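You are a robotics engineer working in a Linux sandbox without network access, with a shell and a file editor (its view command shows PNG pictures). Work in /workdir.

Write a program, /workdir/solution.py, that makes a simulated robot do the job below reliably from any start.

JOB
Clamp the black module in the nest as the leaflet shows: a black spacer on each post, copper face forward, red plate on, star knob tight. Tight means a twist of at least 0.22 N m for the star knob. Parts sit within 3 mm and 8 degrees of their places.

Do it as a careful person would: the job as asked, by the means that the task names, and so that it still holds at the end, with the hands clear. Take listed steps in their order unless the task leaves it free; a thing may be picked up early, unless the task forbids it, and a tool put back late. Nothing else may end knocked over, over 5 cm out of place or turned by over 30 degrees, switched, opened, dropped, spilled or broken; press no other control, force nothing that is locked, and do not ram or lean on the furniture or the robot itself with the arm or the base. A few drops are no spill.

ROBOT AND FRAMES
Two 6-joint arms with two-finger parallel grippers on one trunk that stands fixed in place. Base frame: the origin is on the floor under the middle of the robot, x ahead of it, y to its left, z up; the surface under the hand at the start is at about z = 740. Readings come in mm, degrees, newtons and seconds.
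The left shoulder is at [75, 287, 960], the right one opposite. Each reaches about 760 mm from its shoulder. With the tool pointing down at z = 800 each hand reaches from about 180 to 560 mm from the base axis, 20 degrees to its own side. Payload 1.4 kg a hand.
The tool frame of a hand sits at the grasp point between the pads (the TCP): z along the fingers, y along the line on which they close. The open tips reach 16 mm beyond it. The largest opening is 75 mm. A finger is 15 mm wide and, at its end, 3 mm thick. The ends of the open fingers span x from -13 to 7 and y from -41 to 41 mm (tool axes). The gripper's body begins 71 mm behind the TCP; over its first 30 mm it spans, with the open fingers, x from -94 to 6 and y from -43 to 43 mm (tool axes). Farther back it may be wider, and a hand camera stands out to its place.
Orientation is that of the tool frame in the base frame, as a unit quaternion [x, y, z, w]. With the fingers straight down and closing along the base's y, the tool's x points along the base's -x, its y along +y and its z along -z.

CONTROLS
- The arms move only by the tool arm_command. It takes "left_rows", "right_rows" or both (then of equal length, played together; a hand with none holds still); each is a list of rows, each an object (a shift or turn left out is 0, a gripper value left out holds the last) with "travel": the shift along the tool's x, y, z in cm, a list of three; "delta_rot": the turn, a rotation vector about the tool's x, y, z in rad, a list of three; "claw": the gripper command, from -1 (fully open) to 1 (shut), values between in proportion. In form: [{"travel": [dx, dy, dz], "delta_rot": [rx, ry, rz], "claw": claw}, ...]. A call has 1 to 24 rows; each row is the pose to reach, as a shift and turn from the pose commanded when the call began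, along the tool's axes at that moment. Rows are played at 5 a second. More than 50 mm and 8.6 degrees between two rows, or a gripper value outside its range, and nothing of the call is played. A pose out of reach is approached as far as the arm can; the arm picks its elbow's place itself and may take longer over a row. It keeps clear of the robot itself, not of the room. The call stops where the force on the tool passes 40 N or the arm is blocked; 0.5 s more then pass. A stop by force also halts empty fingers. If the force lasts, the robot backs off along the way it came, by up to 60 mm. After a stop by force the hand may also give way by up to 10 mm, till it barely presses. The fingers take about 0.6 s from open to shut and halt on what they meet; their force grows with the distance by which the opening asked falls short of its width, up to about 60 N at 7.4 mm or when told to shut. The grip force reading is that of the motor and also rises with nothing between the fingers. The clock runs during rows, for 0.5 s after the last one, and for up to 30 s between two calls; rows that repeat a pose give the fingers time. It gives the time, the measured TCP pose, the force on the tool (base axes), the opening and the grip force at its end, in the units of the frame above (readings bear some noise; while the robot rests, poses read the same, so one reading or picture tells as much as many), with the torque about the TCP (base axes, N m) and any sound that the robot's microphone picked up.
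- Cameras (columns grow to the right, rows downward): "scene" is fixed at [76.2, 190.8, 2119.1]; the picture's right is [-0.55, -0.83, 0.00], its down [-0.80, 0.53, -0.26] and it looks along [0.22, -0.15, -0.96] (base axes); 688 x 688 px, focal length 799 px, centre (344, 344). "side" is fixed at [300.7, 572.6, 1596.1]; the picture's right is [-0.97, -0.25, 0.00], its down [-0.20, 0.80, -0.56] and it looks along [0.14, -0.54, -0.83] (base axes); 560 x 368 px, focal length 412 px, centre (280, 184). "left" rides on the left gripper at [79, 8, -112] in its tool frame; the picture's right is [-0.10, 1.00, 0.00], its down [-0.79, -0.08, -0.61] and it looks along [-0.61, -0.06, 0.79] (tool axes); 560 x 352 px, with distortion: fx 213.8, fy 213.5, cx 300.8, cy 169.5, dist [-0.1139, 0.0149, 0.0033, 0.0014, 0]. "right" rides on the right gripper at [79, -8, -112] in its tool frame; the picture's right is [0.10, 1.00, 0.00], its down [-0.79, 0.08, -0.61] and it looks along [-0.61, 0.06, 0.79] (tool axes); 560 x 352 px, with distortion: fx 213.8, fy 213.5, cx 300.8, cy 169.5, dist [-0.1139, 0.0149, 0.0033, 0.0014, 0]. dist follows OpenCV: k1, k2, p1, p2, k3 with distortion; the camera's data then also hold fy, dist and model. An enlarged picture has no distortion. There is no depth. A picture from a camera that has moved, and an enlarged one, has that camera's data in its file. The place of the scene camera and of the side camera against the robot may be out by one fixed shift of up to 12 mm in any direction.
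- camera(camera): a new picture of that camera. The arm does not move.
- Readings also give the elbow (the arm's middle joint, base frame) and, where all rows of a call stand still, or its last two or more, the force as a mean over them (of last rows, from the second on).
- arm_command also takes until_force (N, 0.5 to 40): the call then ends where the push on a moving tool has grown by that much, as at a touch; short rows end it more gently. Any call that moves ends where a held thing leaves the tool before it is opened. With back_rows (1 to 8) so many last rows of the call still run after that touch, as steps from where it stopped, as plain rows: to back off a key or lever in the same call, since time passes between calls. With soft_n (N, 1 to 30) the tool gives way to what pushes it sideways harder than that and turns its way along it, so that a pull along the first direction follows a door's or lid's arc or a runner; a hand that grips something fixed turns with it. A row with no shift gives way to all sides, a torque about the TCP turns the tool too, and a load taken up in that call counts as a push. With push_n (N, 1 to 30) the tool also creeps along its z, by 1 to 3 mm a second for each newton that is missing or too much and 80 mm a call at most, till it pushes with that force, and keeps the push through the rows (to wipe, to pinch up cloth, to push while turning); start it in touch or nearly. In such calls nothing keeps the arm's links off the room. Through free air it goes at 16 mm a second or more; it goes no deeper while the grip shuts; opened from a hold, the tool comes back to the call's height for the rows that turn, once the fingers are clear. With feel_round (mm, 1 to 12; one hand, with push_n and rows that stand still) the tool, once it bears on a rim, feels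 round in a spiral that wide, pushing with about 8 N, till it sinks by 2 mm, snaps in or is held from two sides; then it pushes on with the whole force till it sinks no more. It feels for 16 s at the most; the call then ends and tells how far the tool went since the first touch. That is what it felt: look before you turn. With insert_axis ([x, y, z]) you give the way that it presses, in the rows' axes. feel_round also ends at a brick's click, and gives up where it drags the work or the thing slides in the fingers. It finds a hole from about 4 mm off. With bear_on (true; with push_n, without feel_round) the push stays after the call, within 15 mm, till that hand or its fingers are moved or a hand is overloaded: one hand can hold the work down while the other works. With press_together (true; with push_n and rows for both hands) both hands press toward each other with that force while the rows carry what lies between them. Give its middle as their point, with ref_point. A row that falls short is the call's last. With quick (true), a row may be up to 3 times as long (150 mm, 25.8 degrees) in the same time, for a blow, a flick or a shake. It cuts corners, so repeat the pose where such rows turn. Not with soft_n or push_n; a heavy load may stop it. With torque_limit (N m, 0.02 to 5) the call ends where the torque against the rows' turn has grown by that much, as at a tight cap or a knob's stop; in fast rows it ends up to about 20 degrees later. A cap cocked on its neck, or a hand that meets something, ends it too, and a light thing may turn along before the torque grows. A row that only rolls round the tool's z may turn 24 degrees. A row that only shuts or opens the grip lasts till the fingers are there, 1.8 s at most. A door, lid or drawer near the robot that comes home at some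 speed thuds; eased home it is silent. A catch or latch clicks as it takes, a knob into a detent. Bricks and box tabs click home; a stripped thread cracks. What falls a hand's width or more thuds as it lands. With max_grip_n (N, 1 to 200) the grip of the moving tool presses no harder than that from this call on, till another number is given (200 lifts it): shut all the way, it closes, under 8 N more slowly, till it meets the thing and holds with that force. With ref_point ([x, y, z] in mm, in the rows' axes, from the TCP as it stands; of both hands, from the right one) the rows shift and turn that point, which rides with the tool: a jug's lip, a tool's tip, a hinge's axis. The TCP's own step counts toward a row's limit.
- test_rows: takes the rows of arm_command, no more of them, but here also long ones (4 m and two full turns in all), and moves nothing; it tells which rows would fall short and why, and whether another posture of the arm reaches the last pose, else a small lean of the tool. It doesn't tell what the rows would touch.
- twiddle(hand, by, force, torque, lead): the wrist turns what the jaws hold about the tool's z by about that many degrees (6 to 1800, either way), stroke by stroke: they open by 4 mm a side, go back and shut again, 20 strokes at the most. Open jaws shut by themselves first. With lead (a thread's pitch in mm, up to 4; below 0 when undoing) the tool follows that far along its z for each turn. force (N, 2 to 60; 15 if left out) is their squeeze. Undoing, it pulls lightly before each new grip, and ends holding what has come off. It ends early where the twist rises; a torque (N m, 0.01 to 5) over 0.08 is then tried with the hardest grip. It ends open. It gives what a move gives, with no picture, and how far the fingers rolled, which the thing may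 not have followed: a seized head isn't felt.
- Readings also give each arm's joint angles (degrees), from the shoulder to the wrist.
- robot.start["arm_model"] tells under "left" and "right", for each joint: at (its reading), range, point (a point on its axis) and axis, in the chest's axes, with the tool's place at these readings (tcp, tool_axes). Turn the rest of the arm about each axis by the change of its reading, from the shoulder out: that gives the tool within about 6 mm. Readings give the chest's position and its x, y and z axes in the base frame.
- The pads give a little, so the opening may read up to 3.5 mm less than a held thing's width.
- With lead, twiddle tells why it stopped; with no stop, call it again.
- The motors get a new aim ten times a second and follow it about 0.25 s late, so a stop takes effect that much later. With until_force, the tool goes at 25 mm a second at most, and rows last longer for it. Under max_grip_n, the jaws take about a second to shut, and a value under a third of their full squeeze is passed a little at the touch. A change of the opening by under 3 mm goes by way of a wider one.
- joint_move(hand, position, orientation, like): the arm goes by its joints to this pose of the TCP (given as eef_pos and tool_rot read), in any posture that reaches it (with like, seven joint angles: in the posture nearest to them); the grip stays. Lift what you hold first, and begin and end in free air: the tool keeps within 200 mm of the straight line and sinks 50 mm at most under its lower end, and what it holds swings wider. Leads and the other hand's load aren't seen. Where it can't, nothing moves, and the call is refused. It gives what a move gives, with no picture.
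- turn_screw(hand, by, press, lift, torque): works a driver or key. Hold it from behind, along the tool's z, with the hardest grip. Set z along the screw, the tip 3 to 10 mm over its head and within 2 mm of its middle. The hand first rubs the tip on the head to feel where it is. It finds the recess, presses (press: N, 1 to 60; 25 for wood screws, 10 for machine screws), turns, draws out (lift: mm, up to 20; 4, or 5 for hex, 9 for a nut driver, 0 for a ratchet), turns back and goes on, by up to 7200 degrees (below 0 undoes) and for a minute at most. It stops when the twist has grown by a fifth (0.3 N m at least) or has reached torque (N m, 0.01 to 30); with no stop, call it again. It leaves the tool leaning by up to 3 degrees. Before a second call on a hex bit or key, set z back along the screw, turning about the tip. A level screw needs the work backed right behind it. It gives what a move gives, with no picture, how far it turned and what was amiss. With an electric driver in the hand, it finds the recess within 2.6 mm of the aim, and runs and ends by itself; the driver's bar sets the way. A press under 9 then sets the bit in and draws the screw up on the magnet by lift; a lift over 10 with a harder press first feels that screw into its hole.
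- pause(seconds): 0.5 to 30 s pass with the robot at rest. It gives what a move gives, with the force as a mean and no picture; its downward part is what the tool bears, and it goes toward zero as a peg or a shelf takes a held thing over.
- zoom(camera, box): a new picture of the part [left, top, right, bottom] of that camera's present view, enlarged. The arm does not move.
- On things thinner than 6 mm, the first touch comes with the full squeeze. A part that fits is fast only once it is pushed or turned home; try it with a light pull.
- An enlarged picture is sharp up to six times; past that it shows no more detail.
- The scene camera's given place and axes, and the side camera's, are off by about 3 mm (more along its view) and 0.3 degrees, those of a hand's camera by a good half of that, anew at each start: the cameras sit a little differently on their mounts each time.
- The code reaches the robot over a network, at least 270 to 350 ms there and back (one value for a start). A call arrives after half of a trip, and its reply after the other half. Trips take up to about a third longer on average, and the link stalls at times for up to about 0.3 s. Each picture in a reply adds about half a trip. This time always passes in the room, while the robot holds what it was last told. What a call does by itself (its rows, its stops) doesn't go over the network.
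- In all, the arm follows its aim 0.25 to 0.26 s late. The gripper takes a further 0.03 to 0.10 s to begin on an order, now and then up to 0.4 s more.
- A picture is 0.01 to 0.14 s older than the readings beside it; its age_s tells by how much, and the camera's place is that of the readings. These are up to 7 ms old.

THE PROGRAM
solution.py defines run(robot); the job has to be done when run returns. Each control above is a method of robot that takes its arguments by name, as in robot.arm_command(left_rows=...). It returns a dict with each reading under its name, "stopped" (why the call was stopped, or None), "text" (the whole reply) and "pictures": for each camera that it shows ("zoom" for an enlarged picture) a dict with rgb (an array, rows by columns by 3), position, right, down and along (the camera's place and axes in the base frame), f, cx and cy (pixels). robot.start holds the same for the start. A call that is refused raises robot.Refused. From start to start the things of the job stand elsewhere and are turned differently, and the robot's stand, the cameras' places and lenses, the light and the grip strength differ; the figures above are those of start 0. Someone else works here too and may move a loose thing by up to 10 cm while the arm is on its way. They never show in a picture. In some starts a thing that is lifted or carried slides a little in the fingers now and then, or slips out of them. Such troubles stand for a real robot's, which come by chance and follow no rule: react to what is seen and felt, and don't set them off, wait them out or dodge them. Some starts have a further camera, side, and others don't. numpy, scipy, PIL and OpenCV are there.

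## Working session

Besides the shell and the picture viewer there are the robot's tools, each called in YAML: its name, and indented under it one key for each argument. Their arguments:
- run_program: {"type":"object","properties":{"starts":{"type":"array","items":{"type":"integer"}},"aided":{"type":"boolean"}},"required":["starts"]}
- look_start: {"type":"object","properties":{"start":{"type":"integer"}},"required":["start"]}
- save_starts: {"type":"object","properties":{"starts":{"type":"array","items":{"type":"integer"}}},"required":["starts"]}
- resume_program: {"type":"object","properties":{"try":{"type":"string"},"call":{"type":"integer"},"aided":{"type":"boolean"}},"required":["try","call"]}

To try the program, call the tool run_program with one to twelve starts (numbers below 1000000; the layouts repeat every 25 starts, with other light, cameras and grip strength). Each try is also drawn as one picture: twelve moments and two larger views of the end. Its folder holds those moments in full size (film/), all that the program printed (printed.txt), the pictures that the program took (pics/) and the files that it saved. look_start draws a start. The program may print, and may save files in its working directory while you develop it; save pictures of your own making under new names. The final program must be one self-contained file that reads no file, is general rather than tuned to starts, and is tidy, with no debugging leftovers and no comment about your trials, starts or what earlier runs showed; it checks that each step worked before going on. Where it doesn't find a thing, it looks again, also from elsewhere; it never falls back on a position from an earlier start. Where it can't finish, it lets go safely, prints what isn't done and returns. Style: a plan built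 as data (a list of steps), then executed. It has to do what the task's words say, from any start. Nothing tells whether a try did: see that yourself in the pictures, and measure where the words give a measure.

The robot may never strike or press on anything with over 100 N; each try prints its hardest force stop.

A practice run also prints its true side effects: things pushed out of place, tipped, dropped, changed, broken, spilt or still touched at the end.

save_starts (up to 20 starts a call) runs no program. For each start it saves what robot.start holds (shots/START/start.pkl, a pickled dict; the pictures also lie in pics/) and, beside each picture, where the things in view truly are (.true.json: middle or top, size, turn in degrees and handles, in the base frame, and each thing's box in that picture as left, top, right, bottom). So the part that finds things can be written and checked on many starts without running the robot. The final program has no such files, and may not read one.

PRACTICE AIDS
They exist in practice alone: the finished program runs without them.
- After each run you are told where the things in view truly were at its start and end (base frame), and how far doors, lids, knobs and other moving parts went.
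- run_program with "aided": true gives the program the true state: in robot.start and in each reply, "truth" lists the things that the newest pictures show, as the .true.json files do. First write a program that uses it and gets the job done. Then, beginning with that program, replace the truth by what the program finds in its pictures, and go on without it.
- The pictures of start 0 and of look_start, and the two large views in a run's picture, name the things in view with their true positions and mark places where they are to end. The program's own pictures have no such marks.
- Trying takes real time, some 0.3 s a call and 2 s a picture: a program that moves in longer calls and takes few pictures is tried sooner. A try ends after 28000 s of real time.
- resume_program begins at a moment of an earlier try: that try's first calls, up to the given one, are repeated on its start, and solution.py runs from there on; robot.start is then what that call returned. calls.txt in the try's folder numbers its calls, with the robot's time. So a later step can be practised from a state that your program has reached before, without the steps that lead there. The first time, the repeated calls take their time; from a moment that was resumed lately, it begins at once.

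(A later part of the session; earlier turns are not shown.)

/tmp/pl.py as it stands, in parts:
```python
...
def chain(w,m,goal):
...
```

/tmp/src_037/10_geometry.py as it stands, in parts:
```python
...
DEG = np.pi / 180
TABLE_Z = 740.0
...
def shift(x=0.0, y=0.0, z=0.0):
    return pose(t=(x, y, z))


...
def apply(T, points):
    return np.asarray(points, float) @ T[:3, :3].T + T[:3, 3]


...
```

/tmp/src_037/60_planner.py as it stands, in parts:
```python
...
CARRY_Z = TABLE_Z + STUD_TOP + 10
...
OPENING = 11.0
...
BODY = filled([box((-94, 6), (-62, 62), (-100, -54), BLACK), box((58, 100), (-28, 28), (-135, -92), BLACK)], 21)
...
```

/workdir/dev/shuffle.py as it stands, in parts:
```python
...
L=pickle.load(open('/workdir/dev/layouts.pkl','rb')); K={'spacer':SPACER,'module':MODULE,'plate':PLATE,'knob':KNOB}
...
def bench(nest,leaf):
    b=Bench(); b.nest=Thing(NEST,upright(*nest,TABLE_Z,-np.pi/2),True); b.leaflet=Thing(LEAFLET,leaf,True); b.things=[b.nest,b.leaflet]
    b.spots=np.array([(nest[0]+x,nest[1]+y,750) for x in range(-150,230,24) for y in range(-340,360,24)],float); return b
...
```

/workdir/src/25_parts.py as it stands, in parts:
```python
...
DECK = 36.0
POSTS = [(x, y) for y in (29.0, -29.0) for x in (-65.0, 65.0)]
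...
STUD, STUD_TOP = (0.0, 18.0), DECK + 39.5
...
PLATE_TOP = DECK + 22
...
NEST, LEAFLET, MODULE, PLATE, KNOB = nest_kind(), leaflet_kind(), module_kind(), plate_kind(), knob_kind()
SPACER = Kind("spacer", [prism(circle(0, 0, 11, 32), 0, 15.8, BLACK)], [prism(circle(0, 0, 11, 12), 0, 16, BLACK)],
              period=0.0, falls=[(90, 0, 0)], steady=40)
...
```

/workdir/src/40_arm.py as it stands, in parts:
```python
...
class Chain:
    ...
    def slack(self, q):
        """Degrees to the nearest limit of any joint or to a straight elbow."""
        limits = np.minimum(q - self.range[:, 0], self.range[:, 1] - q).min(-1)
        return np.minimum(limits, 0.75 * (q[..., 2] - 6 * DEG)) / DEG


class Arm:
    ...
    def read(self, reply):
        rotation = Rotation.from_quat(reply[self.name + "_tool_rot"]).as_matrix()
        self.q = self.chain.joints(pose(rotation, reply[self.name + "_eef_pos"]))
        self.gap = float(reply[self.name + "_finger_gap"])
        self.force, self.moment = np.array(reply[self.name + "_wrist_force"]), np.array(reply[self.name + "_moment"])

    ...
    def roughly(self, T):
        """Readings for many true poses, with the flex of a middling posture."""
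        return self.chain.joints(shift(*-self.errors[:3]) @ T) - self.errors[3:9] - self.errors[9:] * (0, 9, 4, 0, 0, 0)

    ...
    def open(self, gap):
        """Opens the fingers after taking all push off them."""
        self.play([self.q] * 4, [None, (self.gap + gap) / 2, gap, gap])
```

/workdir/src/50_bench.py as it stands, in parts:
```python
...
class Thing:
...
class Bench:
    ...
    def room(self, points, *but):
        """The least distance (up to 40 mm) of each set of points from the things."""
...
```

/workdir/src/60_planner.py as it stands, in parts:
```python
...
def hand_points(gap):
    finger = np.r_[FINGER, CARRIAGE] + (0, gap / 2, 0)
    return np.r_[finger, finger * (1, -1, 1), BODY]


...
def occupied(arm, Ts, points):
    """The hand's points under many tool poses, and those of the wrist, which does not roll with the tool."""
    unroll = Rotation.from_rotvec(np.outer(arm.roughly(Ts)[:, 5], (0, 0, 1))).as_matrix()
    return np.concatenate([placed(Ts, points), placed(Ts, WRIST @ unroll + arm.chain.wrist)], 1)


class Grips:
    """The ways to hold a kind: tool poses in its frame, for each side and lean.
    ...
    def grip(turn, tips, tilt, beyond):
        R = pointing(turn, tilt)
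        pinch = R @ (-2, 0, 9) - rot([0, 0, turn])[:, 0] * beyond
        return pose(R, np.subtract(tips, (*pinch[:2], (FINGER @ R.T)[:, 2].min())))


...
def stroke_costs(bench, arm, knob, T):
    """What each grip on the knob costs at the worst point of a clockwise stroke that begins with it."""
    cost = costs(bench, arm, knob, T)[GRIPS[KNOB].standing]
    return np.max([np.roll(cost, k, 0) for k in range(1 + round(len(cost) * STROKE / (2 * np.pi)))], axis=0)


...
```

```bash
cd /workdir; export OMP_NUM_THREADS=1; cat > dev/far.py <<'E'
import sys; sys.argv=['','src','0','-1']
exec(open('/workdir/dev/shuffle.py').read().split('if int(sys.argv[3])==0')[0])
for nest in ((603,-23),(603,27),(603,-123),(553,27)):
  b=bench(np.array(nest),shift(*(np.array(nest)-L[21]['nest']))@L[21]['leaflet']); print('nest',nest)
  for p in POSTS: b.things.append(Thing(SPACER,b.nest.T@shift(*p,DECK),True))
  for kind,place,tips,sides in((MODULE,(0,-18,18),(0,0,21.5),((0,20),(180,20))),(PLATE,(0,0,52),(0,-10,8.5),((0,10),(180,10),(90,60)))):
    T=b.nest.T@shift(*place)
    for arm in arms:
      for turn,width in sides:
        row=[]
        for tilt in(20,27,33,38,44,50,55,60):
            t=T@Grips.grip(turn*DEG,tips,tilt*DEG,0); ab=shift(z=CARRY_Z-T[2,3])@t
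            q=arm.roughly(t); sl=min(arm.chain.slack(q),arm.chain.slack(arm.roughly(ab)))
            pts=occupied(arm,t[None],hand_points(width+OPENING)); room=b.room(np.concatenate([pts,pts+(0,0,25)],1))[0]
            row.append(f'{tilt}:{sl:3.0f}/{room:2.0f}/{apply(t,BODY)[:,2].min()-TABLE_Z:2.0f}' if sl>-4 else f'{tilt}:    -    ')
        if any('/' in x for x in row): print(' ',kind.name,arm.name[0],turn,*row,(q/DEG).round())
    b.things.append(Thing(kind,T@shift(z=-8*(kind is MODULE)),True))
  k=Thing(KNOB,b.nest.T@shift(*STUD,PLATE_TOP),True); b.things.append(k)
  for arm in arms:
    c=stroke_costs(b,arm,k,k.T); print('  knob',arm.name,c.min(0))
E
python3 dev/far.py
```

```text
nest (603, -23)
  module l 0 20:    -     27:    -     33:    -     38:    -     44:    -     50:    -     55:    -     60: 10/ 4/26 [-20.  74.  27.  47.  54.  54.]
  module r 180 20:    -     27:    -     33:    -     38:    -     44:    -     50:    -     55:  8/ 4/40 60: 15/ 4/26 [ 16.  71.  33.  50. -57. -61.]
  plate l 0 20:    -     27:    -     33:    -     38:    -     44:    -     50:    -     55:    -     60:  3/ 8/47 [-20.  77.  16.  55.  55.  54.]
  plate l 90 20:    -     27:    -     33:    -     38:  5/ 8/106 44: 22/ 8/91 50: 31/ 8/75 55: 37/ 8/61 60: 42/ 8/47 [-39.  56.  64.   6. -33. -22.]
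  plate r 180 20:    -     27:    -     33:    -     38:    -     44:    -     50:    -     55: -0/ 8/61 60: 11/ 8/47 [ 15.  72.  25.  57. -57. -61.]
  plate r 90 20:    -     27:    -     33: 12/ 8/118 38: 24/ 8/106 44: 34/ 8/91 50: 41/ 8/75 55: 46/ 8/61 60: 51/ 8/47 [35. 50. 75. -1. 29. 19.]
  knob left [ inf  inf  inf  inf  inf  inf  inf 15.2 16.1  inf]
  knob right [ inf  inf  inf  inf  inf  inf 14.4 14.3 15.5  inf]
nest (603, 27)
  module l 0 20:    -     27:    -     33:    -     38:    -     44:    -     50:    -     55:  9/ 4/40 60: 16/ 4/26 [-15.  71.  33.  51.  57.  62.]
  module r 180 20:    -     27:    -     33:    -     38:    -     44:    -     50:    -     55:    -     60:  9/ 4/26 [ 21.  75.  26.  47. -54. -53.]
  plate l 0 20:    -     27:    -     33:    -     38:    -     44:    -     50:    -     55:  1/ 8/61 60: 11/ 8/47 [-15.  72.  25.  58.  57.  62.]
  plate l 90 20:    -     27:    -     33: 14/ 8/118 38: 25/ 8/106 44: 35/ 8/91 50: 42/ 8/75 55: 47/ 8/61 60: 52/ 8/47 [-34.  50.  76.  -2. -29. -19.]
  plate r 180 20:    -     27:    -     33:    -     38:    -     44:    -     50:    -     55:    -     60:  1/ 8/47 [ 20.  78.  15.  55. -54. -54.]
  plate r 90 20:    -     27:    -     33:    -     38:  0/ 8/106 44: 20/ 8/91 50: 30/ 8/75 55: 36/ 8/61 60: 42/ 8/47 [39. 56. 63.  7. 33. 22.]
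  knob left [ inf  inf  inf  inf  inf  inf 14.3 14.1 15.5  inf]
  knob right [ inf  inf  inf  inf  inf  inf  inf 15.3 16.1  inf]
nest (603, -123)
  module r 180 20:    -     27:    -     33:    -     38:    -     44: -3/ 4/70 50:  7/ 4/54 55: 11/ 4/40 60: 13/ 4/26 [  5.  71.  31.  68. -60. -80.]
  plate l 90 20:    -     27:    -     33:    -     38:    -     44:    -     50:    -     55:    -     60:  8/ 8/47 [-46.  77.  21.  31. -39. -28.]
  plate r 180 20:    -     27:    -     33:    -     38:    -     44:    -     50:    -     55:  4/ 8/61 60:  8/ 8/47 [  5.  73.  22.  75. -60. -80.]
  plate r 90 20: -0/ 8/126 27: 24/ 8/123 33: 35/ 8/118 38: 42/ 8/106 44: 49/ 8/91 50: 55/ 8/75 55: 60/ 8/61 60: 61/ 8/47 [ 24.  42.  92. -13.  20.  12.]
  knob left [inf inf inf inf inf inf inf inf inf inf]
  knob right [ inf  inf  inf  inf 11.2 11.4 12.8 14.5 15.9  inf]
nest (553, 27)
  module l 0 20:    -     27:  5/ 4/102 33: 16/ 4/97 38: 22/ 4/85 44: 27/ 4/70 50: 32/ 4/54 55: 35/ 4/40 60: 32/ 4/26 [-17.  57.  61.  35.  56.  59.]
  module r 180 20:    -     27:    -     33:    -     38:  9/ 4/85 44: 19/ 4/70 50: 26/ 4/54 55: 31/ 4/40 60: 35/ 4/26 [ 22.  60.  56.  29. -53. -50.]
  plate l 0 20:    -     27:    -     33: 13/ 8/118 38: 19/ 8/106 44: 25/ 8/91 50: 30/ 8/75 55: 33/ 8/61 60: 32/ 8/47 [-16.  56.  57.  40.  56.  60.]
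  plate l 90 20:  5/ 8/126 27: 25/ 8/123 33: 34/ 8/118 38: 41/ 8/106 44: 48/ 8/91 50: 53/ 8/75 55: 58/ 8/61 60: 56/ 8/47 [-38.  43.  89.  -7. -32. -21.]
  plate r 180 20:    -     27:    -     33:    -     38:  4/ 8/106 44: 16/ 8/91 50: 24/ 8/75 55: 29/ 8/61 60: 33/ 8/47 [ 22.  59.  52.  34. -53. -51.]
  plate r 90 20:    -     27:    -     33: 19/ 8/118 38: 28/ 8/106 44: 37/ 8/91 50: 43/ 8/75 55: 48/ 8/61 60: 52/ 8/47 [43. 49. 77.  1. 36. 25.]
  knob left [ inf  inf  inf  inf 11.  10.9 12.2 14.1 15.8  inf]
  knob right [ inf  inf  inf  inf  inf 12.1 12.8 14.5 15.9  inf]
```

```bash
cd /workdir && ls && ls src dev && wc -l src/*.py && cat src/60_planner.py
```

```text
build.py
dev
pics
runs
shots
solution.py
src
start0
dev:
ba.py
base0.py
cam.py
debug.py
far.py
final.py
handpics.py
kin.py
layouts.pkl
layouts.py
lib.py
mk.py
mont.py
nest_hand.py
nest_scene.py
p1.py
p10.py
p11.py
p12.py
p13.py
p14.py
p2.py
p3.py
p4.py
p5.py
p6.py
p7.py
p8.py
p9.py
p_survey.py
pic.py
reach.py
reach2.py
refit_module.py
regress.py
resurvey.py
shuffle.py
stat.py
sub.py

src:
10_geometry.py
20_shapes.py
25_parts.py
30_vision.py
40_arm.py
50_bench.py
60_planner.py
70_skills.py
80_plan.py
   89 src/10_geometry.py
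   73 src/20_shapes.py
  133 src/25_parts.py
  191 src/30_vision.py
  264 src/40_arm.py
  243 src/50_bench.py
  199 src/60_planner.py
  436 src/70_skills.py
   44 src/80_plan.py
 1672 total


# ---------------------------------------------------------------- choosing grips and ways

CARRY_Z = TABLE_Z + STUD_TOP + 10
LEANS = [(tilt, 0) for tilt in (0, 10, 20, 27, 33, 38)]
FAR_LEANS = [(44, -1), (50, -2), (54.5, -3)]
QUARTER_TURN_LEANS = [(35, -20), (-30, 20)]
OPENING = 11.0
STROKE = 60 * DEG
RELAY_COST = 6.0
FINGER = np.r_[fingers(0)[2].points, filled(fingers(0)[2:3], 4.5), filled(fingers(0)[3:], 13)]
CARRIAGE = filled([box((-94, 6), (26, 28), (-70, -52), BLACK)], 13)
CAMERA = Solid([(x, y, z) for x, z in ((101.5, -123), (89, -107), (71, -120), (84, -136)) for y in (-21, 21)], BLACK)
BODY = np.r_[filled([box((-94, 6), (-46, 46), (-101, -54), BLACK), box((-15, 75), (-8, 8), (-130, -118), BLACK)], 18),
             CAMERA.points, filled([CAMERA], 14)]
WRIST = np.array([(-out, u, v) for out in (50, 70, 90) for u, v in circle(0, 0, 32, 10)])


def hand_points(gap):
    finger = np.r_[FINGER, CARRIAGE] + (0, gap / 2, 0)
    return np.r_[finger, finger * (1, -1, 1), BODY]


def placed(Ts, points):
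    """The points under each of many poses."""
    return points @ np.swapaxes(Ts[..., :3, :3], -1, -2) + Ts[..., None, :3, 3]


def occupied(arm, Ts, points):
    """The hand's points under many tool poses, and those of the wrist, which does not roll with the tool."""
    unroll = Rotation.from_rotvec(np.outer(arm.roughly(Ts)[:, 5], (0, 0, 1))).as_matrix()
    return np.concatenate([placed(Ts, points), placed(Ts, WRIST @ unroll + arm.chain.wrist)], 1)


class Grips:
    """The ways to hold a kind: tool poses in its frame, for each side and lean.

    A side is a rest of the kind (its number), the hand's turn (degrees), the width gripped, the place of the
    fingertips and a cost of taking it so. A lean is the hand's tilt (degrees) and how far beyond that place it grips.
    """

    def __init__(self, kind, sides, leans):
        rests, _, self.widths, _, self.costs = (np.array(column) for column in zip(*sides))
        self.hands, self.standing = np.array([hand_points(width + OPENING) for width in self.widths]), rests == 0
        self.alike = np.eye(len(sides), dtype=bool) | np.outer(self.standing, self.standing) & (kind.period < np.pi)
        self.centred = np.array([beyond == 0 for _, beyond in leans])
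        self.T = np.array([[inv(kind.rests[rest]) @ self.grip(turn * DEG, tips, tilt * DEG, beyond)
                            for tilt, beyond in leans]
                           for rest, turn, _, tips, _ in sides])

    @staticmethod
    def grip(turn, tips, tilt, beyond):
        R = pointing(turn, tilt)
        pinch = R @ (-2, 0, 9) - rot([0, 0, turn])[:, 0] * beyond
        return pose(R, np.subtract(tips, (*pinch[:2], (FINGER @ R.T)[:, 2].min())))


GRIPS = {
    SPACER: Grips(SPACER, [(0, turn, 22, (0, 0, 3.5), 0) for turn in range(0, 360, 15)]
                  + [(1, turn, 22 if turn % 180 else 16, (0, 0, 3.5), 0) for turn in range(0, 360, 90)],
                  LEANS + FAR_LEANS + [(-20, 0)]),
    KNOB: Grips(KNOB, [(0, turn, 35, (0, 0, 21.5), np.inf if turn % 60 else 0) for turn in range(0, 360, 15)]
                + [(rest, turn, 38.5, (0, y, 10), 0) for rest, y in ((1, -9), (2, -11)) for turn in (90, 270)],
                LEANS + FAR_LEANS + [(-33, 0)]),
    PLATE: Grips(PLATE, [(0, turn, 60 if turn % 180 else 10, (0, -10, 8.5), 0) for turn in range(0, 360, 90)],
                 LEANS + FAR_LEANS),
    MODULE: Grips(MODULE, [(rest, turn, 20, (0, 0, 21.5), 0) for rest in (0, 1) for turn in (0, 180)]
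                  + [(rest, turn, 42, tips, cost) for rest in (2, 3) for turn in (0, 180)
                     for tips, cost in (((0, 0, 3.5), 0), ((-22, 0, 12), 25), ((22, 0, 12), 25))],
                  LEANS + FAR_LEANS + QUARTER_TURN_LEANS)}


def costs(bench, arm, thing, T):
    """What each grip costs with a thing at pose T: inf where it is out of reach or has no room."""
    grips = GRIPS[thing.kind]
    tools = T @ grips.T
    above = shift(z=CARRY_Z - thing.kind.heights(T).min()) @ tools
    q = arm.roughly(tools)
    slack = np.minimum(arm.chain.slack(q), arm.chain.slack(arm.roughly(above)))
    room = (tools[..., 2, :3] @ BODY.T + tools[..., 2, 3:]).min(-1) - TABLE_Z - 4
    closes_level = np.abs((thing.kind.rest(T) @ grips.T)[..., 2, 1]) < 0.1
    usable = (slack > 3) & (room > 1.5) & closes_level
    if usable.any():
        points = occupied(arm, tools[usable], grips.hands[np.nonzero(usable)[0]])
        room[usable] = np.minimum(room[usable], bench.room(np.concatenate([points, points + (0, 0, 25)], 1), thing))
    tilt = np.arccos(np.clip(-tools[..., 2, 2], -1, 1))
    cost = 30 / np.clip(room, 1, 15) + 60 / np.clip(slack, 1, 25) + (tilt / (20 * DEG)) ** 2
    for failed in arm.failed_at:
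        cost += 10 * (np.abs(q - failed).max(-1) < 8 * DEG)
    return np.where(usable & (room > 1.5), cost + (q[..., 5] / 1.2) ** 2 + 6 * q[..., 4] ** 2, np.inf)


def roomiest_gap(bench, thing, tool, width):
    """The opening that keeps the fingers farthest both from a thing of this width and from its neighbours."""
    def clearance(gap):
        points = apply(tool, hand_points(gap))
        return min((gap - width) / 2, bench.room(np.r_[points, points + (0, 0, 25)], thing) + OPENING / 2 - 3)
    return max(np.minimum(width + OPENING + np.arange(0, 11, 2), 75), key=clearance)


def stroke_costs(bench, arm, knob, T):
    """What each grip on the knob costs at the worst point of a clockwise stroke that begins with it."""
    cost = costs(bench, arm, knob, T)[GRIPS[KNOB].standing]
    return np.max([np.roll(cost, k, 0) for k in range(1 + round(len(cost) * STROKE / (2 * np.pi)))], axis=0)


class Transfer:
    """The cheapest way for one arm to take a thing from one pose and set it down at another."""

    def __init__(self, arm, thing, goal, take, leave, final=False):
        grips = GRIPS[thing.kind]
        total = np.where(grips.alike[..., None], (take + grips.costs[:, None])[:, None] + leave, np.inf)
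        first, second, lean = np.unravel_index(total.argmin(), total.shape)
        self.arm, self.thing, self.cost, self.final = arm, thing, total.min(), final
        self.grip, self.width = grips.T[first, lean], grips.widths[first]
        self.goal = goal @ grips.T[second, lean] @ inv(self.grip)


def free_poses(bench, thing):
    """Poses on the table where a thing can be set down for a new grip.

    A fallen one may also be stood up or put on end, and a spacer left on its rim to drop flat.
    """
    kind, now = thing.kind, thing.kind.rest(thing.T)
    rests = [rest for rest in kind.rests
             if rest is now or tilt_of(now) > 1 and (rest[2, 2] > 0.2 or abs(rest[2, 0]) > 0.5)]
    if kind is SPACER and tilt_of(now) > 1:
        rests.append(kind.grounded((35, 0, 0)))
    stances = [upright(0, 0, TABLE_Z, yaw * DEG) @ rest for rest in rests
               for yaw in (range(0, 360, 20) if kind.period > np.pi or tilt_of(rest) > 0.1 else [0])]
    body, spots, poses = filled(kind.bulk, 12), [], []
    for x, y, _ in sorted(bench.spots, key=lambda spot: np.hypot(spot[0] - 340, 0.6 * (spot[1] - 0.3 * thing.T[1, 3]))):
        if len(spots) < 14 and all(np.hypot(x - u, y - v) > 40 for u, v in spots):
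            Ts = shift(x, y) @ np.array(stances)
            Ts = Ts[bench.room(placed(Ts, body), thing) > 18]
            spots += [(x, y)] * bool(len(Ts))
            poses += list(Ts)
    return poses


def choose(bench, arms, things, goal):
    """The next transfer that brings one of the things to a goal, by way of up to three free poses if need be."""
    def cheapest(transfers):
        return min(transfers, key=lambda transfer: transfer.cost)

    take = {(arm, thing): costs(bench, arm, thing, thing.T) for arm in arms for thing in things}
    leave = {arm: np.where(GRIPS[things[0].kind].centred, costs(bench, arm, things[0], goal), np.inf) for arm in arms}
    best = cheapest(Transfer(arm, thing, goal, cost, leave[arm], final=True) for (arm, thing), cost in take.items())
    if best.cost < 30:
        return best
    thing = min(take, key=lambda key: take[key].min())[1]
    relays = [(T, {arm: costs(bench, arm, thing, T) for arm in arms}) for T in free_poses(bench, thing)]
    for _ in range(3 if relays else 0):
        onward = [RELAY_COST + min(Transfer(arm, thing, goal, there[arm], leave[arm]).cost for arm in arms)
                  for _, there in relays]
        best = cheapest([best] + [Transfer(arm, thing, T, take[arm, thing], there[arm] + rest)
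                                  for (T, there), rest in zip(relays, onward) for arm in arms])
        leave = {arm: np.min([there[arm] + rest for (_, there), rest in zip(relays, onward)], axis=0) for arm in arms}
    return best


def route(bench, arm, goal, gap):
    """Readings along a free way from where the arm is to a true pose."""
    points, but = hand_points(gap), ()
    if arm.held is not None:
        points, but = np.r_[points, apply(arm.grip, filled(arm.held.kind.bulk, 12))], (arm.held,)
    start = arm.T
    ways = []
    for back, up in ((0, 0), (30, 20), (70, 30), (120, 50)):
        corners = [start, shift(-back, 0, up) @ start, shift(-back, 0, up) @ goal, goal] if back else [start, goal]
        if min(arm.chain.slack(arm.readings(T)) for T in corners[1:-1] or [goal]) < -2:
            continue
        Ts = []
        for A, B in zip(corners, corners[1:]):
            first, last = arm.readings(A), arm.readings(B)
            count = 2 + int(max(norm(A[:3, 3] - B[:3, 3]) / 26, np.abs(last - first).max() / (5.5 * DEG)))
            for part in eased(count):
                T = arm.truly(first + (last - first) * part)
                Ts.append(shift(z=A[2, 3] + (B[2, 3] - A[2, 3]) * part - T[2, 3]) @ T)
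        room = bench.room(occupied(arm, np.array(Ts), points), *but)
        ways.append((room.min(), Ts))
        if room.min() >= min(10, room[0] - 1, room[-1] - 1):
            break
    room, Ts = max(ways, key=lambda way: way[0], default=(0, []))
    if room < 2:
        raise Trouble("no free way for the arm")
    return [arm.readings(T) for T in Ts]


def viewpoints(bench, arm, target):
    """Tool poses, clear of everything, from which the hand's camera sees a point."""
    Ts = []
    for yaw, tilt, away in itertools.product(range(-120, 121, 20), (-10, 5, 20, 35), (200, 260, 320)):
        R = pointing(yaw * DEG, tilt * DEG)
        Ts.append(pose(R, target - R @ (arm.mount[:3, 3] + away * np.array([-0.4, 0, 0.917]))))
    Ts = np.array(Ts)
    Ts = Ts[(arm.chain.slack(arm.roughly(Ts)) > 10) & (Ts[:, 2, 3] > CARRY_Z + 35)]
    return Ts[bench.room(occupied(arm, Ts, hand_points(75))) > 39]
```

```bash
cd /workdir && cat src/25_parts.py && cat dev/shuffle.py && cat dev/far.py
```

```text
# ---------------------------------------------------------------- the things of the job
# Each has its origin under its middle. The nest's x runs along it and its y to the back;
# a part has the nest's axes once it is in place.

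DECK = 36.0
POSTS = [(x, y) for y in (29.0, -29.0) for x in (-65.0, 65.0)]
POST_TOP = DECK + 27.5
STUD, STUD_TOP = (0.0, 18.0), DECK + 39.5
POCKET = (0.0, -18.0, 10.0)
PLATE_TOP = DECK + 22
THREAD_LENGTH, PITCH = 6.7, 1.25


class Kind:
    """What a thing looks like (solids), the room it takes (bulk), its symmetry (period) and its weight (N).

    Its rests are its poses on level ground: upright, and after each of its falls (rotation vectors in degrees).
    Let go within steady degrees of a rest, it comes to that rest.
    """

    def __init__(self, name, solids, bulk, period=2 * np.pi, weight=0.0, falls=(), steady=4):
        self.name, self.solids, self.bulk, self.period = name, solids, bulk, period
        self.weight, self.steady = weight, steady * DEG
        self.corners = np.concatenate([s.points for s in bulk])
        self.height = self.corners[:, 2].max()
        self.radius = np.linalg.norm(self.corners[:, :2], axis=1).max()
        self.middle = np.array([0, 0, self.height / 2])
        self.rests = [np.eye(4)] + [self.grounded(fall) for fall in falls]

    def grounded(self, degrees):
        """The pose in which it touches level ground when turned by this rotation vector."""
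        R = rot(np.multiply(degrees, DEG))
        return pose(R, -np.r_[(R @ self.middle)[:2], (self.corners @ R[2]).min()])

    def shows_yaw(self, T):
        return self.period > 0 or tilt_of(T) > 0.1

    def rest(self, T):
        """The rest that a pose comes nearest to."""
        return max(self.rests, key=lambda rest: rest[2, :3] @ T[2, :3])

    def footing(self, T):
        """The level pose of the ground under a thing at pose T."""
        ground = T @ inv(self.rest(T))
        return upright(*ground[:3, 3], yaw_of(ground))

    def levelled(self, T):
        """A measured pose made level, unless it is clearly askew."""
        return self.footing(T) @ self.rest(T) if tilt_of(T @ inv(self.rest(T))) < self.steady else T

    def settled(self, T):
        """A measured pose set on the table, unless it clearly lies on something else."""
        T = self.levelled(T)
        above = self.heights(T).min() - TABLE_Z
        return shift(z=-above) @ T if above < 12 else T

    def heights(self, T):
        return apply(T, self.corners)[:, 2]

    def turned(self, T, degrees):
        """A pose turned about the thing's middle by a rotation vector in the base's axes."""
        R, middle = rot(np.multiply(degrees, DEG)), apply(T, self.middle)
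        return pose(R, middle - R @ middle) @ T


def nest_kind():
    def pin(x, y, radius, top):
        rings = ((radius, DECK), (radius, top - 3), (radius - 1.2, top))
        return Solid([(u, v, z) for r, z in rings for u, v in circle(x, y, r, 12)], GREY)

    pins = [pin(x, y, 3, POST_TOP) for x, y in POSTS] + [pin(*STUD, 4, STUD_TOP)]
    solids = [box((-100, 100), (-54.9, 54.9), (7.2, 7.3), GREY), box((-78, 78), (-44.6, 44), (7.3, DECK), GREY),
              box((-50.7, 50.7), (-33.6, -2.5), (DECK - 1, DECK + 0.02), BLACK),
              box((-55, 55), (-44.7, -43.6), (16.5, 28.4), YELLOW)]
    walls = [box(xs, ys, (0, DECK), GREY) for xs, ys in (((-78, -49), (-44, 44)), ((49, 78), (-44, 44)),
                                                        ((-78, 78), (-44.6, -32)), ((-78, 78), (-4, 44)))]
    return Kind("nest", solids + pins, [box((-100, 100), (-55, 55), (0, 8), GREY)] + walls + pins)


def leaflet_kind():
    def board(y0, y1, z0, z1, colour, half=210):
        return Solid([(x, y + z * 0.51, z) for x in (-half, half) for y in (y0, y1) for z in (z0, z1)], colour)

    solids = [board(0, 2, 0, 100, WHITE), board(0, 2, 100, 265, UNKNOWN), box((-210, 210), (3, 193), (0, 3), UNKNOWN)]
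    bulk = [board(-2, 12, 0, 265, UNKNOWN, 215), board(0, 200, 0, 265, UNKNOWN, 170),
            box((-212, 212), (0, 195), (0, 4), UNKNOWN)]
    return Kind("leaflet", solids, bulk)


def module_kind():
    solids = [box((-45, 45), (-8.5, 10.3), (0, 41.75), BLACK, bevel=0.9),
              box((-41.2, 41.2), (-7, 8.2), (40, 41.9), WHITE),
              box((31.65, 45.1), (-9.4, -2.5), (8, 41.85), WHITE),
              box((-44.7, 31.9), (-9.35, -8.3), (35.9, 41.3), WHITE),
              box((-45.05, 31.55), (-9.4, -8.4), (2.9, 35.9), COPPER)]
    falls = [(180, 0, 0), (90, 0, 0), (-90, 0, 0), (0, 90, 0), (0, -90, 0)]
    return Kind("module", solids, [box((-45, 45), (-10, 10), (0, 42), BLACK)], weight=0.55, falls=falls)


def plate_kind():
    holes = [(x, y, 4) for x, y in POSTS] + [(*STUD, 5)]
    solids = [box((-78, 78), (-39.9, 39.9), (0, 6), RED, holes=holes), box((-30, 30), (-15, -5), (6, 21), RED)]
    return Kind("plate", solids, solids, weight=1.8)


def knob_kind():
    lobe = np.array([(20.1, 1.5), (18.6, 3.9), (12.8, 7.4)])
    lobe = np.r_[lobe, lobe * (1, -1)]
    lobes = [prism(np.r_[lobe, -lobe] @ rot([0, 0, k * np.pi / 3])[:2, :2].T, 22, 34, BLACK) for k in range(3)]
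    shank = prism(circle(0, 0, 10.3), 3.5, 22, BLACK)
    solids = lobes + [shank, prism(circle(0, 0, 10.3), 0, 3.5, UNKNOWN)]
    bulk = [prism(circle(0, 0, 10.3, 8), 0, 22, BLACK), prism(circle(0, 0, 19, 12), 22, 34, BLACK)]
    return Kind("knob", solids, bulk, np.pi / 3, weight=0.25, falls=[(70, 0, 0), (90, 0, 0)])


NEST, LEAFLET, MODULE, PLATE, KNOB = nest_kind(), leaflet_kind(), module_kind(), plate_kind(), knob_kind()
SPACER = Kind("spacer", [prism(circle(0, 0, 11, 32), 0, 15.8, BLACK)], [prism(circle(0, 0, 11, 12), 0, 16, BLACK)],
              period=0.0, falls=[(90, 0, 0)], steady=40)
TRUNK = Kind("trunk", [], [box((-100, 163), (-600, 600), (600, 893), UNKNOWN)])
NEEDED = {NEST: 1, SPACER: 4, MODULE: 1, PLATE: 1, KNOB: 1}


def fingers(gap, colour=BLACK, pad=0.0):
    """The two fingers in the tool frame, grown by pad."""
    tip = [(5.2, 0, 16), (5.2, 2.6, 16), (-5.5, 0, 16), (-5.5, 2.6, 16), (5.7, 0, 14.5), (5.7, 3, 14.5), (-14.2, 0, 6)]
    middle = list(itertools.product((5.6, -28.2), (0.35, 7.6), (-11.2,)))
    root = list(itertools.product((6, -75), (5.4, 24.3), (-52,)))
    grow = pad * np.r_[np.eye(3), -np.eye(3)]
    pieces = [(np.array(points)[:, None] + grow).reshape(-1, 3) + (0, gap / 2, 0)
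              for points in (tip + middle, middle + root)]
    return [Solid(points * (1, side, 1), colour) for side in (-1, 1) for points in pieces]
"""planner only: share of shuffled layouts in which some part has no way to its place.  usage: shuffle.py srcdir seed count"""
import sys,glob,pickle,time
exec(''.join(open(f).read() for f in sorted(glob.glob(sys.argv[1]+'/*.py'))))
def note(*a): pass
np.set_printoptions(suppress=True,precision=1,linewidth=170)
L=pickle.load(open('/workdir/dev/layouts.pkl','rb')); K={'spacer':SPACER,'module':MODULE,'plate':PLATE,'knob':KNOB}
class R: Refused=Exception
r=R(); r.start=pickle.load(open('/workdir/shots/21/start.pkl','rb')); arms=Worker(r).arms
rng=np.random.default_rng(int(sys.argv[2]))
pool={k:[np.subtract(c,o['nest']) for o in L.values() for kk,c,_ in o['parts'] if kk==k] for k in K}
def bench(nest,leaf):
    b=Bench(); b.nest=Thing(NEST,upright(*nest,TABLE_Z,-np.pi/2),True); b.leaflet=Thing(LEAFLET,leaf,True); b.things=[b.nest,b.leaflet]
    b.spots=np.array([(nest[0]+x,nest[1]+y,750) for x in range(-150,230,24) for y in range(-340,360,24)],float); return b
def real(lay):
    o=L[lay]; b=bench(o['nest'],o['leaflet'])
    for k,c,yaw in o['parts']: b.things.append(Thing(K[k],upright(*c,TABLE_Z,yaw*DEG)))
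    return b
def shuffled():
    o,p=L[rng.integers(25)],L[rng.integers(25)]; nest=o['nest']; leaf=shift(*(nest-p['nest']))@p['leaflet']; b=bench(nest,leaf)
    for k in ['plate','module','knob']+['spacer']*4:
        while True:
            c=pool[k][rng.integers(len(pool[k]))]+rng.normal(0,18,2); T=upright(*(nest+c),TABLE_Z,rng.uniform(-np.pi,np.pi)); pts=apply(T,filled(K[k].bulk,8)); l=apply(inv(leaf),pts)
            if b.room(pts)>12 and -195<c[0]<170 and not((abs(l[:,0])<222)&(l[:,1]>-12)).any(): break
        b.things.append(Thing(K[k],T))
    return b
def play(b):
    out=[]
    for step in build_plan()[1:8]:
        kind,place=step.arguments[:2]; early=step.arguments[3] if len(step.arguments)>3 else 0; goal=b.nest.T@shift(*place)@shift(z=early)
        for _ in range(5):
            t=choose(b,arms,b.loose(kind),goal); tilt=np.arccos(-(t.thing.T@t.grip)[2,2])/DEG
            if not np.isfinite(t.cost):
                out.append(f'FAIL:{kind.name}{t.thing.T[:2,3].round()}{apply(inv(b.leaflet.T),t.thing.T[:3,3])[:2].round()}y{yaw_of(t.thing.T)/DEG:.0f}'); t.thing.T,t.thing.fixed=goal,True; break
            out.append(f'{kind.name[0]}{t.arm.name[0].upper()}{tilt:.0f}:{t.cost:.0f}'+('' if t.final else '>')); t.thing.T=t.goal
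            if t.final: t.thing.T,t.thing.fixed=shift(z=-early)@t.goal,True; break
        else: out.append('LOOP'); t.thing.T,t.thing.fixed=goal,True
    return out
if int(sys.argv[3])==0:
    for lay in range(25): t0=time.time(); print(lay,*play(real(lay)),f'{time.time()-t0:.0f}s',flush=True)
else:
    bad=0
    for i in range(int(sys.argv[3])):
        b=shuffled(); o=play(b); f=[x for x in o if x[:4] in('FAIL','LOOP')]
        if f: bad+=1; print(i,b.nest.T[:2,3],*f,flush=True)
    print('bad',bad,'of',sys.argv[3])
import sys; sys.argv=['','src','0','-1']
exec(open('/workdir/dev/shuffle.py').read().split('if int(sys.argv[3])==0')[0])
for nest in ((603,-23),(603,27),(603,-123),(553,27)):
  b=bench(np.array(nest),shift(*(np.array(nest)-L[21]['nest']))@L[21]['leaflet']); print('nest',nest)
  for p in POSTS: b.things.append(Thing(SPACER,b.nest.T@shift(*p,DECK),True))
  for kind,place,tips,sides in((MODULE,(0,-18,18),(0,0,21.5),((0,20),(180,20))),(PLATE,(0,0,52),(0,-10,8.5),((0,10),(180,10),(90,60)))):
    T=b.nest.T@shift(*place)
    for arm in arms:
      for turn,width in sides:
        row=[]
        for tilt in(20,27,33,38,44,50,55,60):
            t=T@Grips.grip(turn*DEG,tips,tilt*DEG,0); ab=shift(z=CARRY_Z-T[2,3])@t
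            q=arm.roughly(t); sl=min(arm.chain.slack(q),arm.chain.slack(arm.roughly(ab)))
            pts=occupied(arm,t[None],hand_points(width+OPENING)); room=b.room(np.concatenate([pts,pts+(0,0,25)],1))[0]
            row.append(f'{tilt}:{sl:3.0f}/{room:2.0f}/{apply(t,BODY)[:,2].min()-TABLE_Z:2.0f}' if sl>-4 else f'{tilt}:    -    ')
        if any('/' in x for x in row): print(' ',kind.name,arm.name[0],turn,*row,(q/DEG).round())
    b.things.append(Thing(kind,T@shift(z=-8*(kind is MODULE)),True))
  k=Thing(KNOB,b.nest.T@shift(*STUD,PLATE_TOP),True); b.things.append(k)
  for arm in arms:
    c=stroke_costs(b,arm,k,k.T); print('  knob',arm.name,c.min(0))
```

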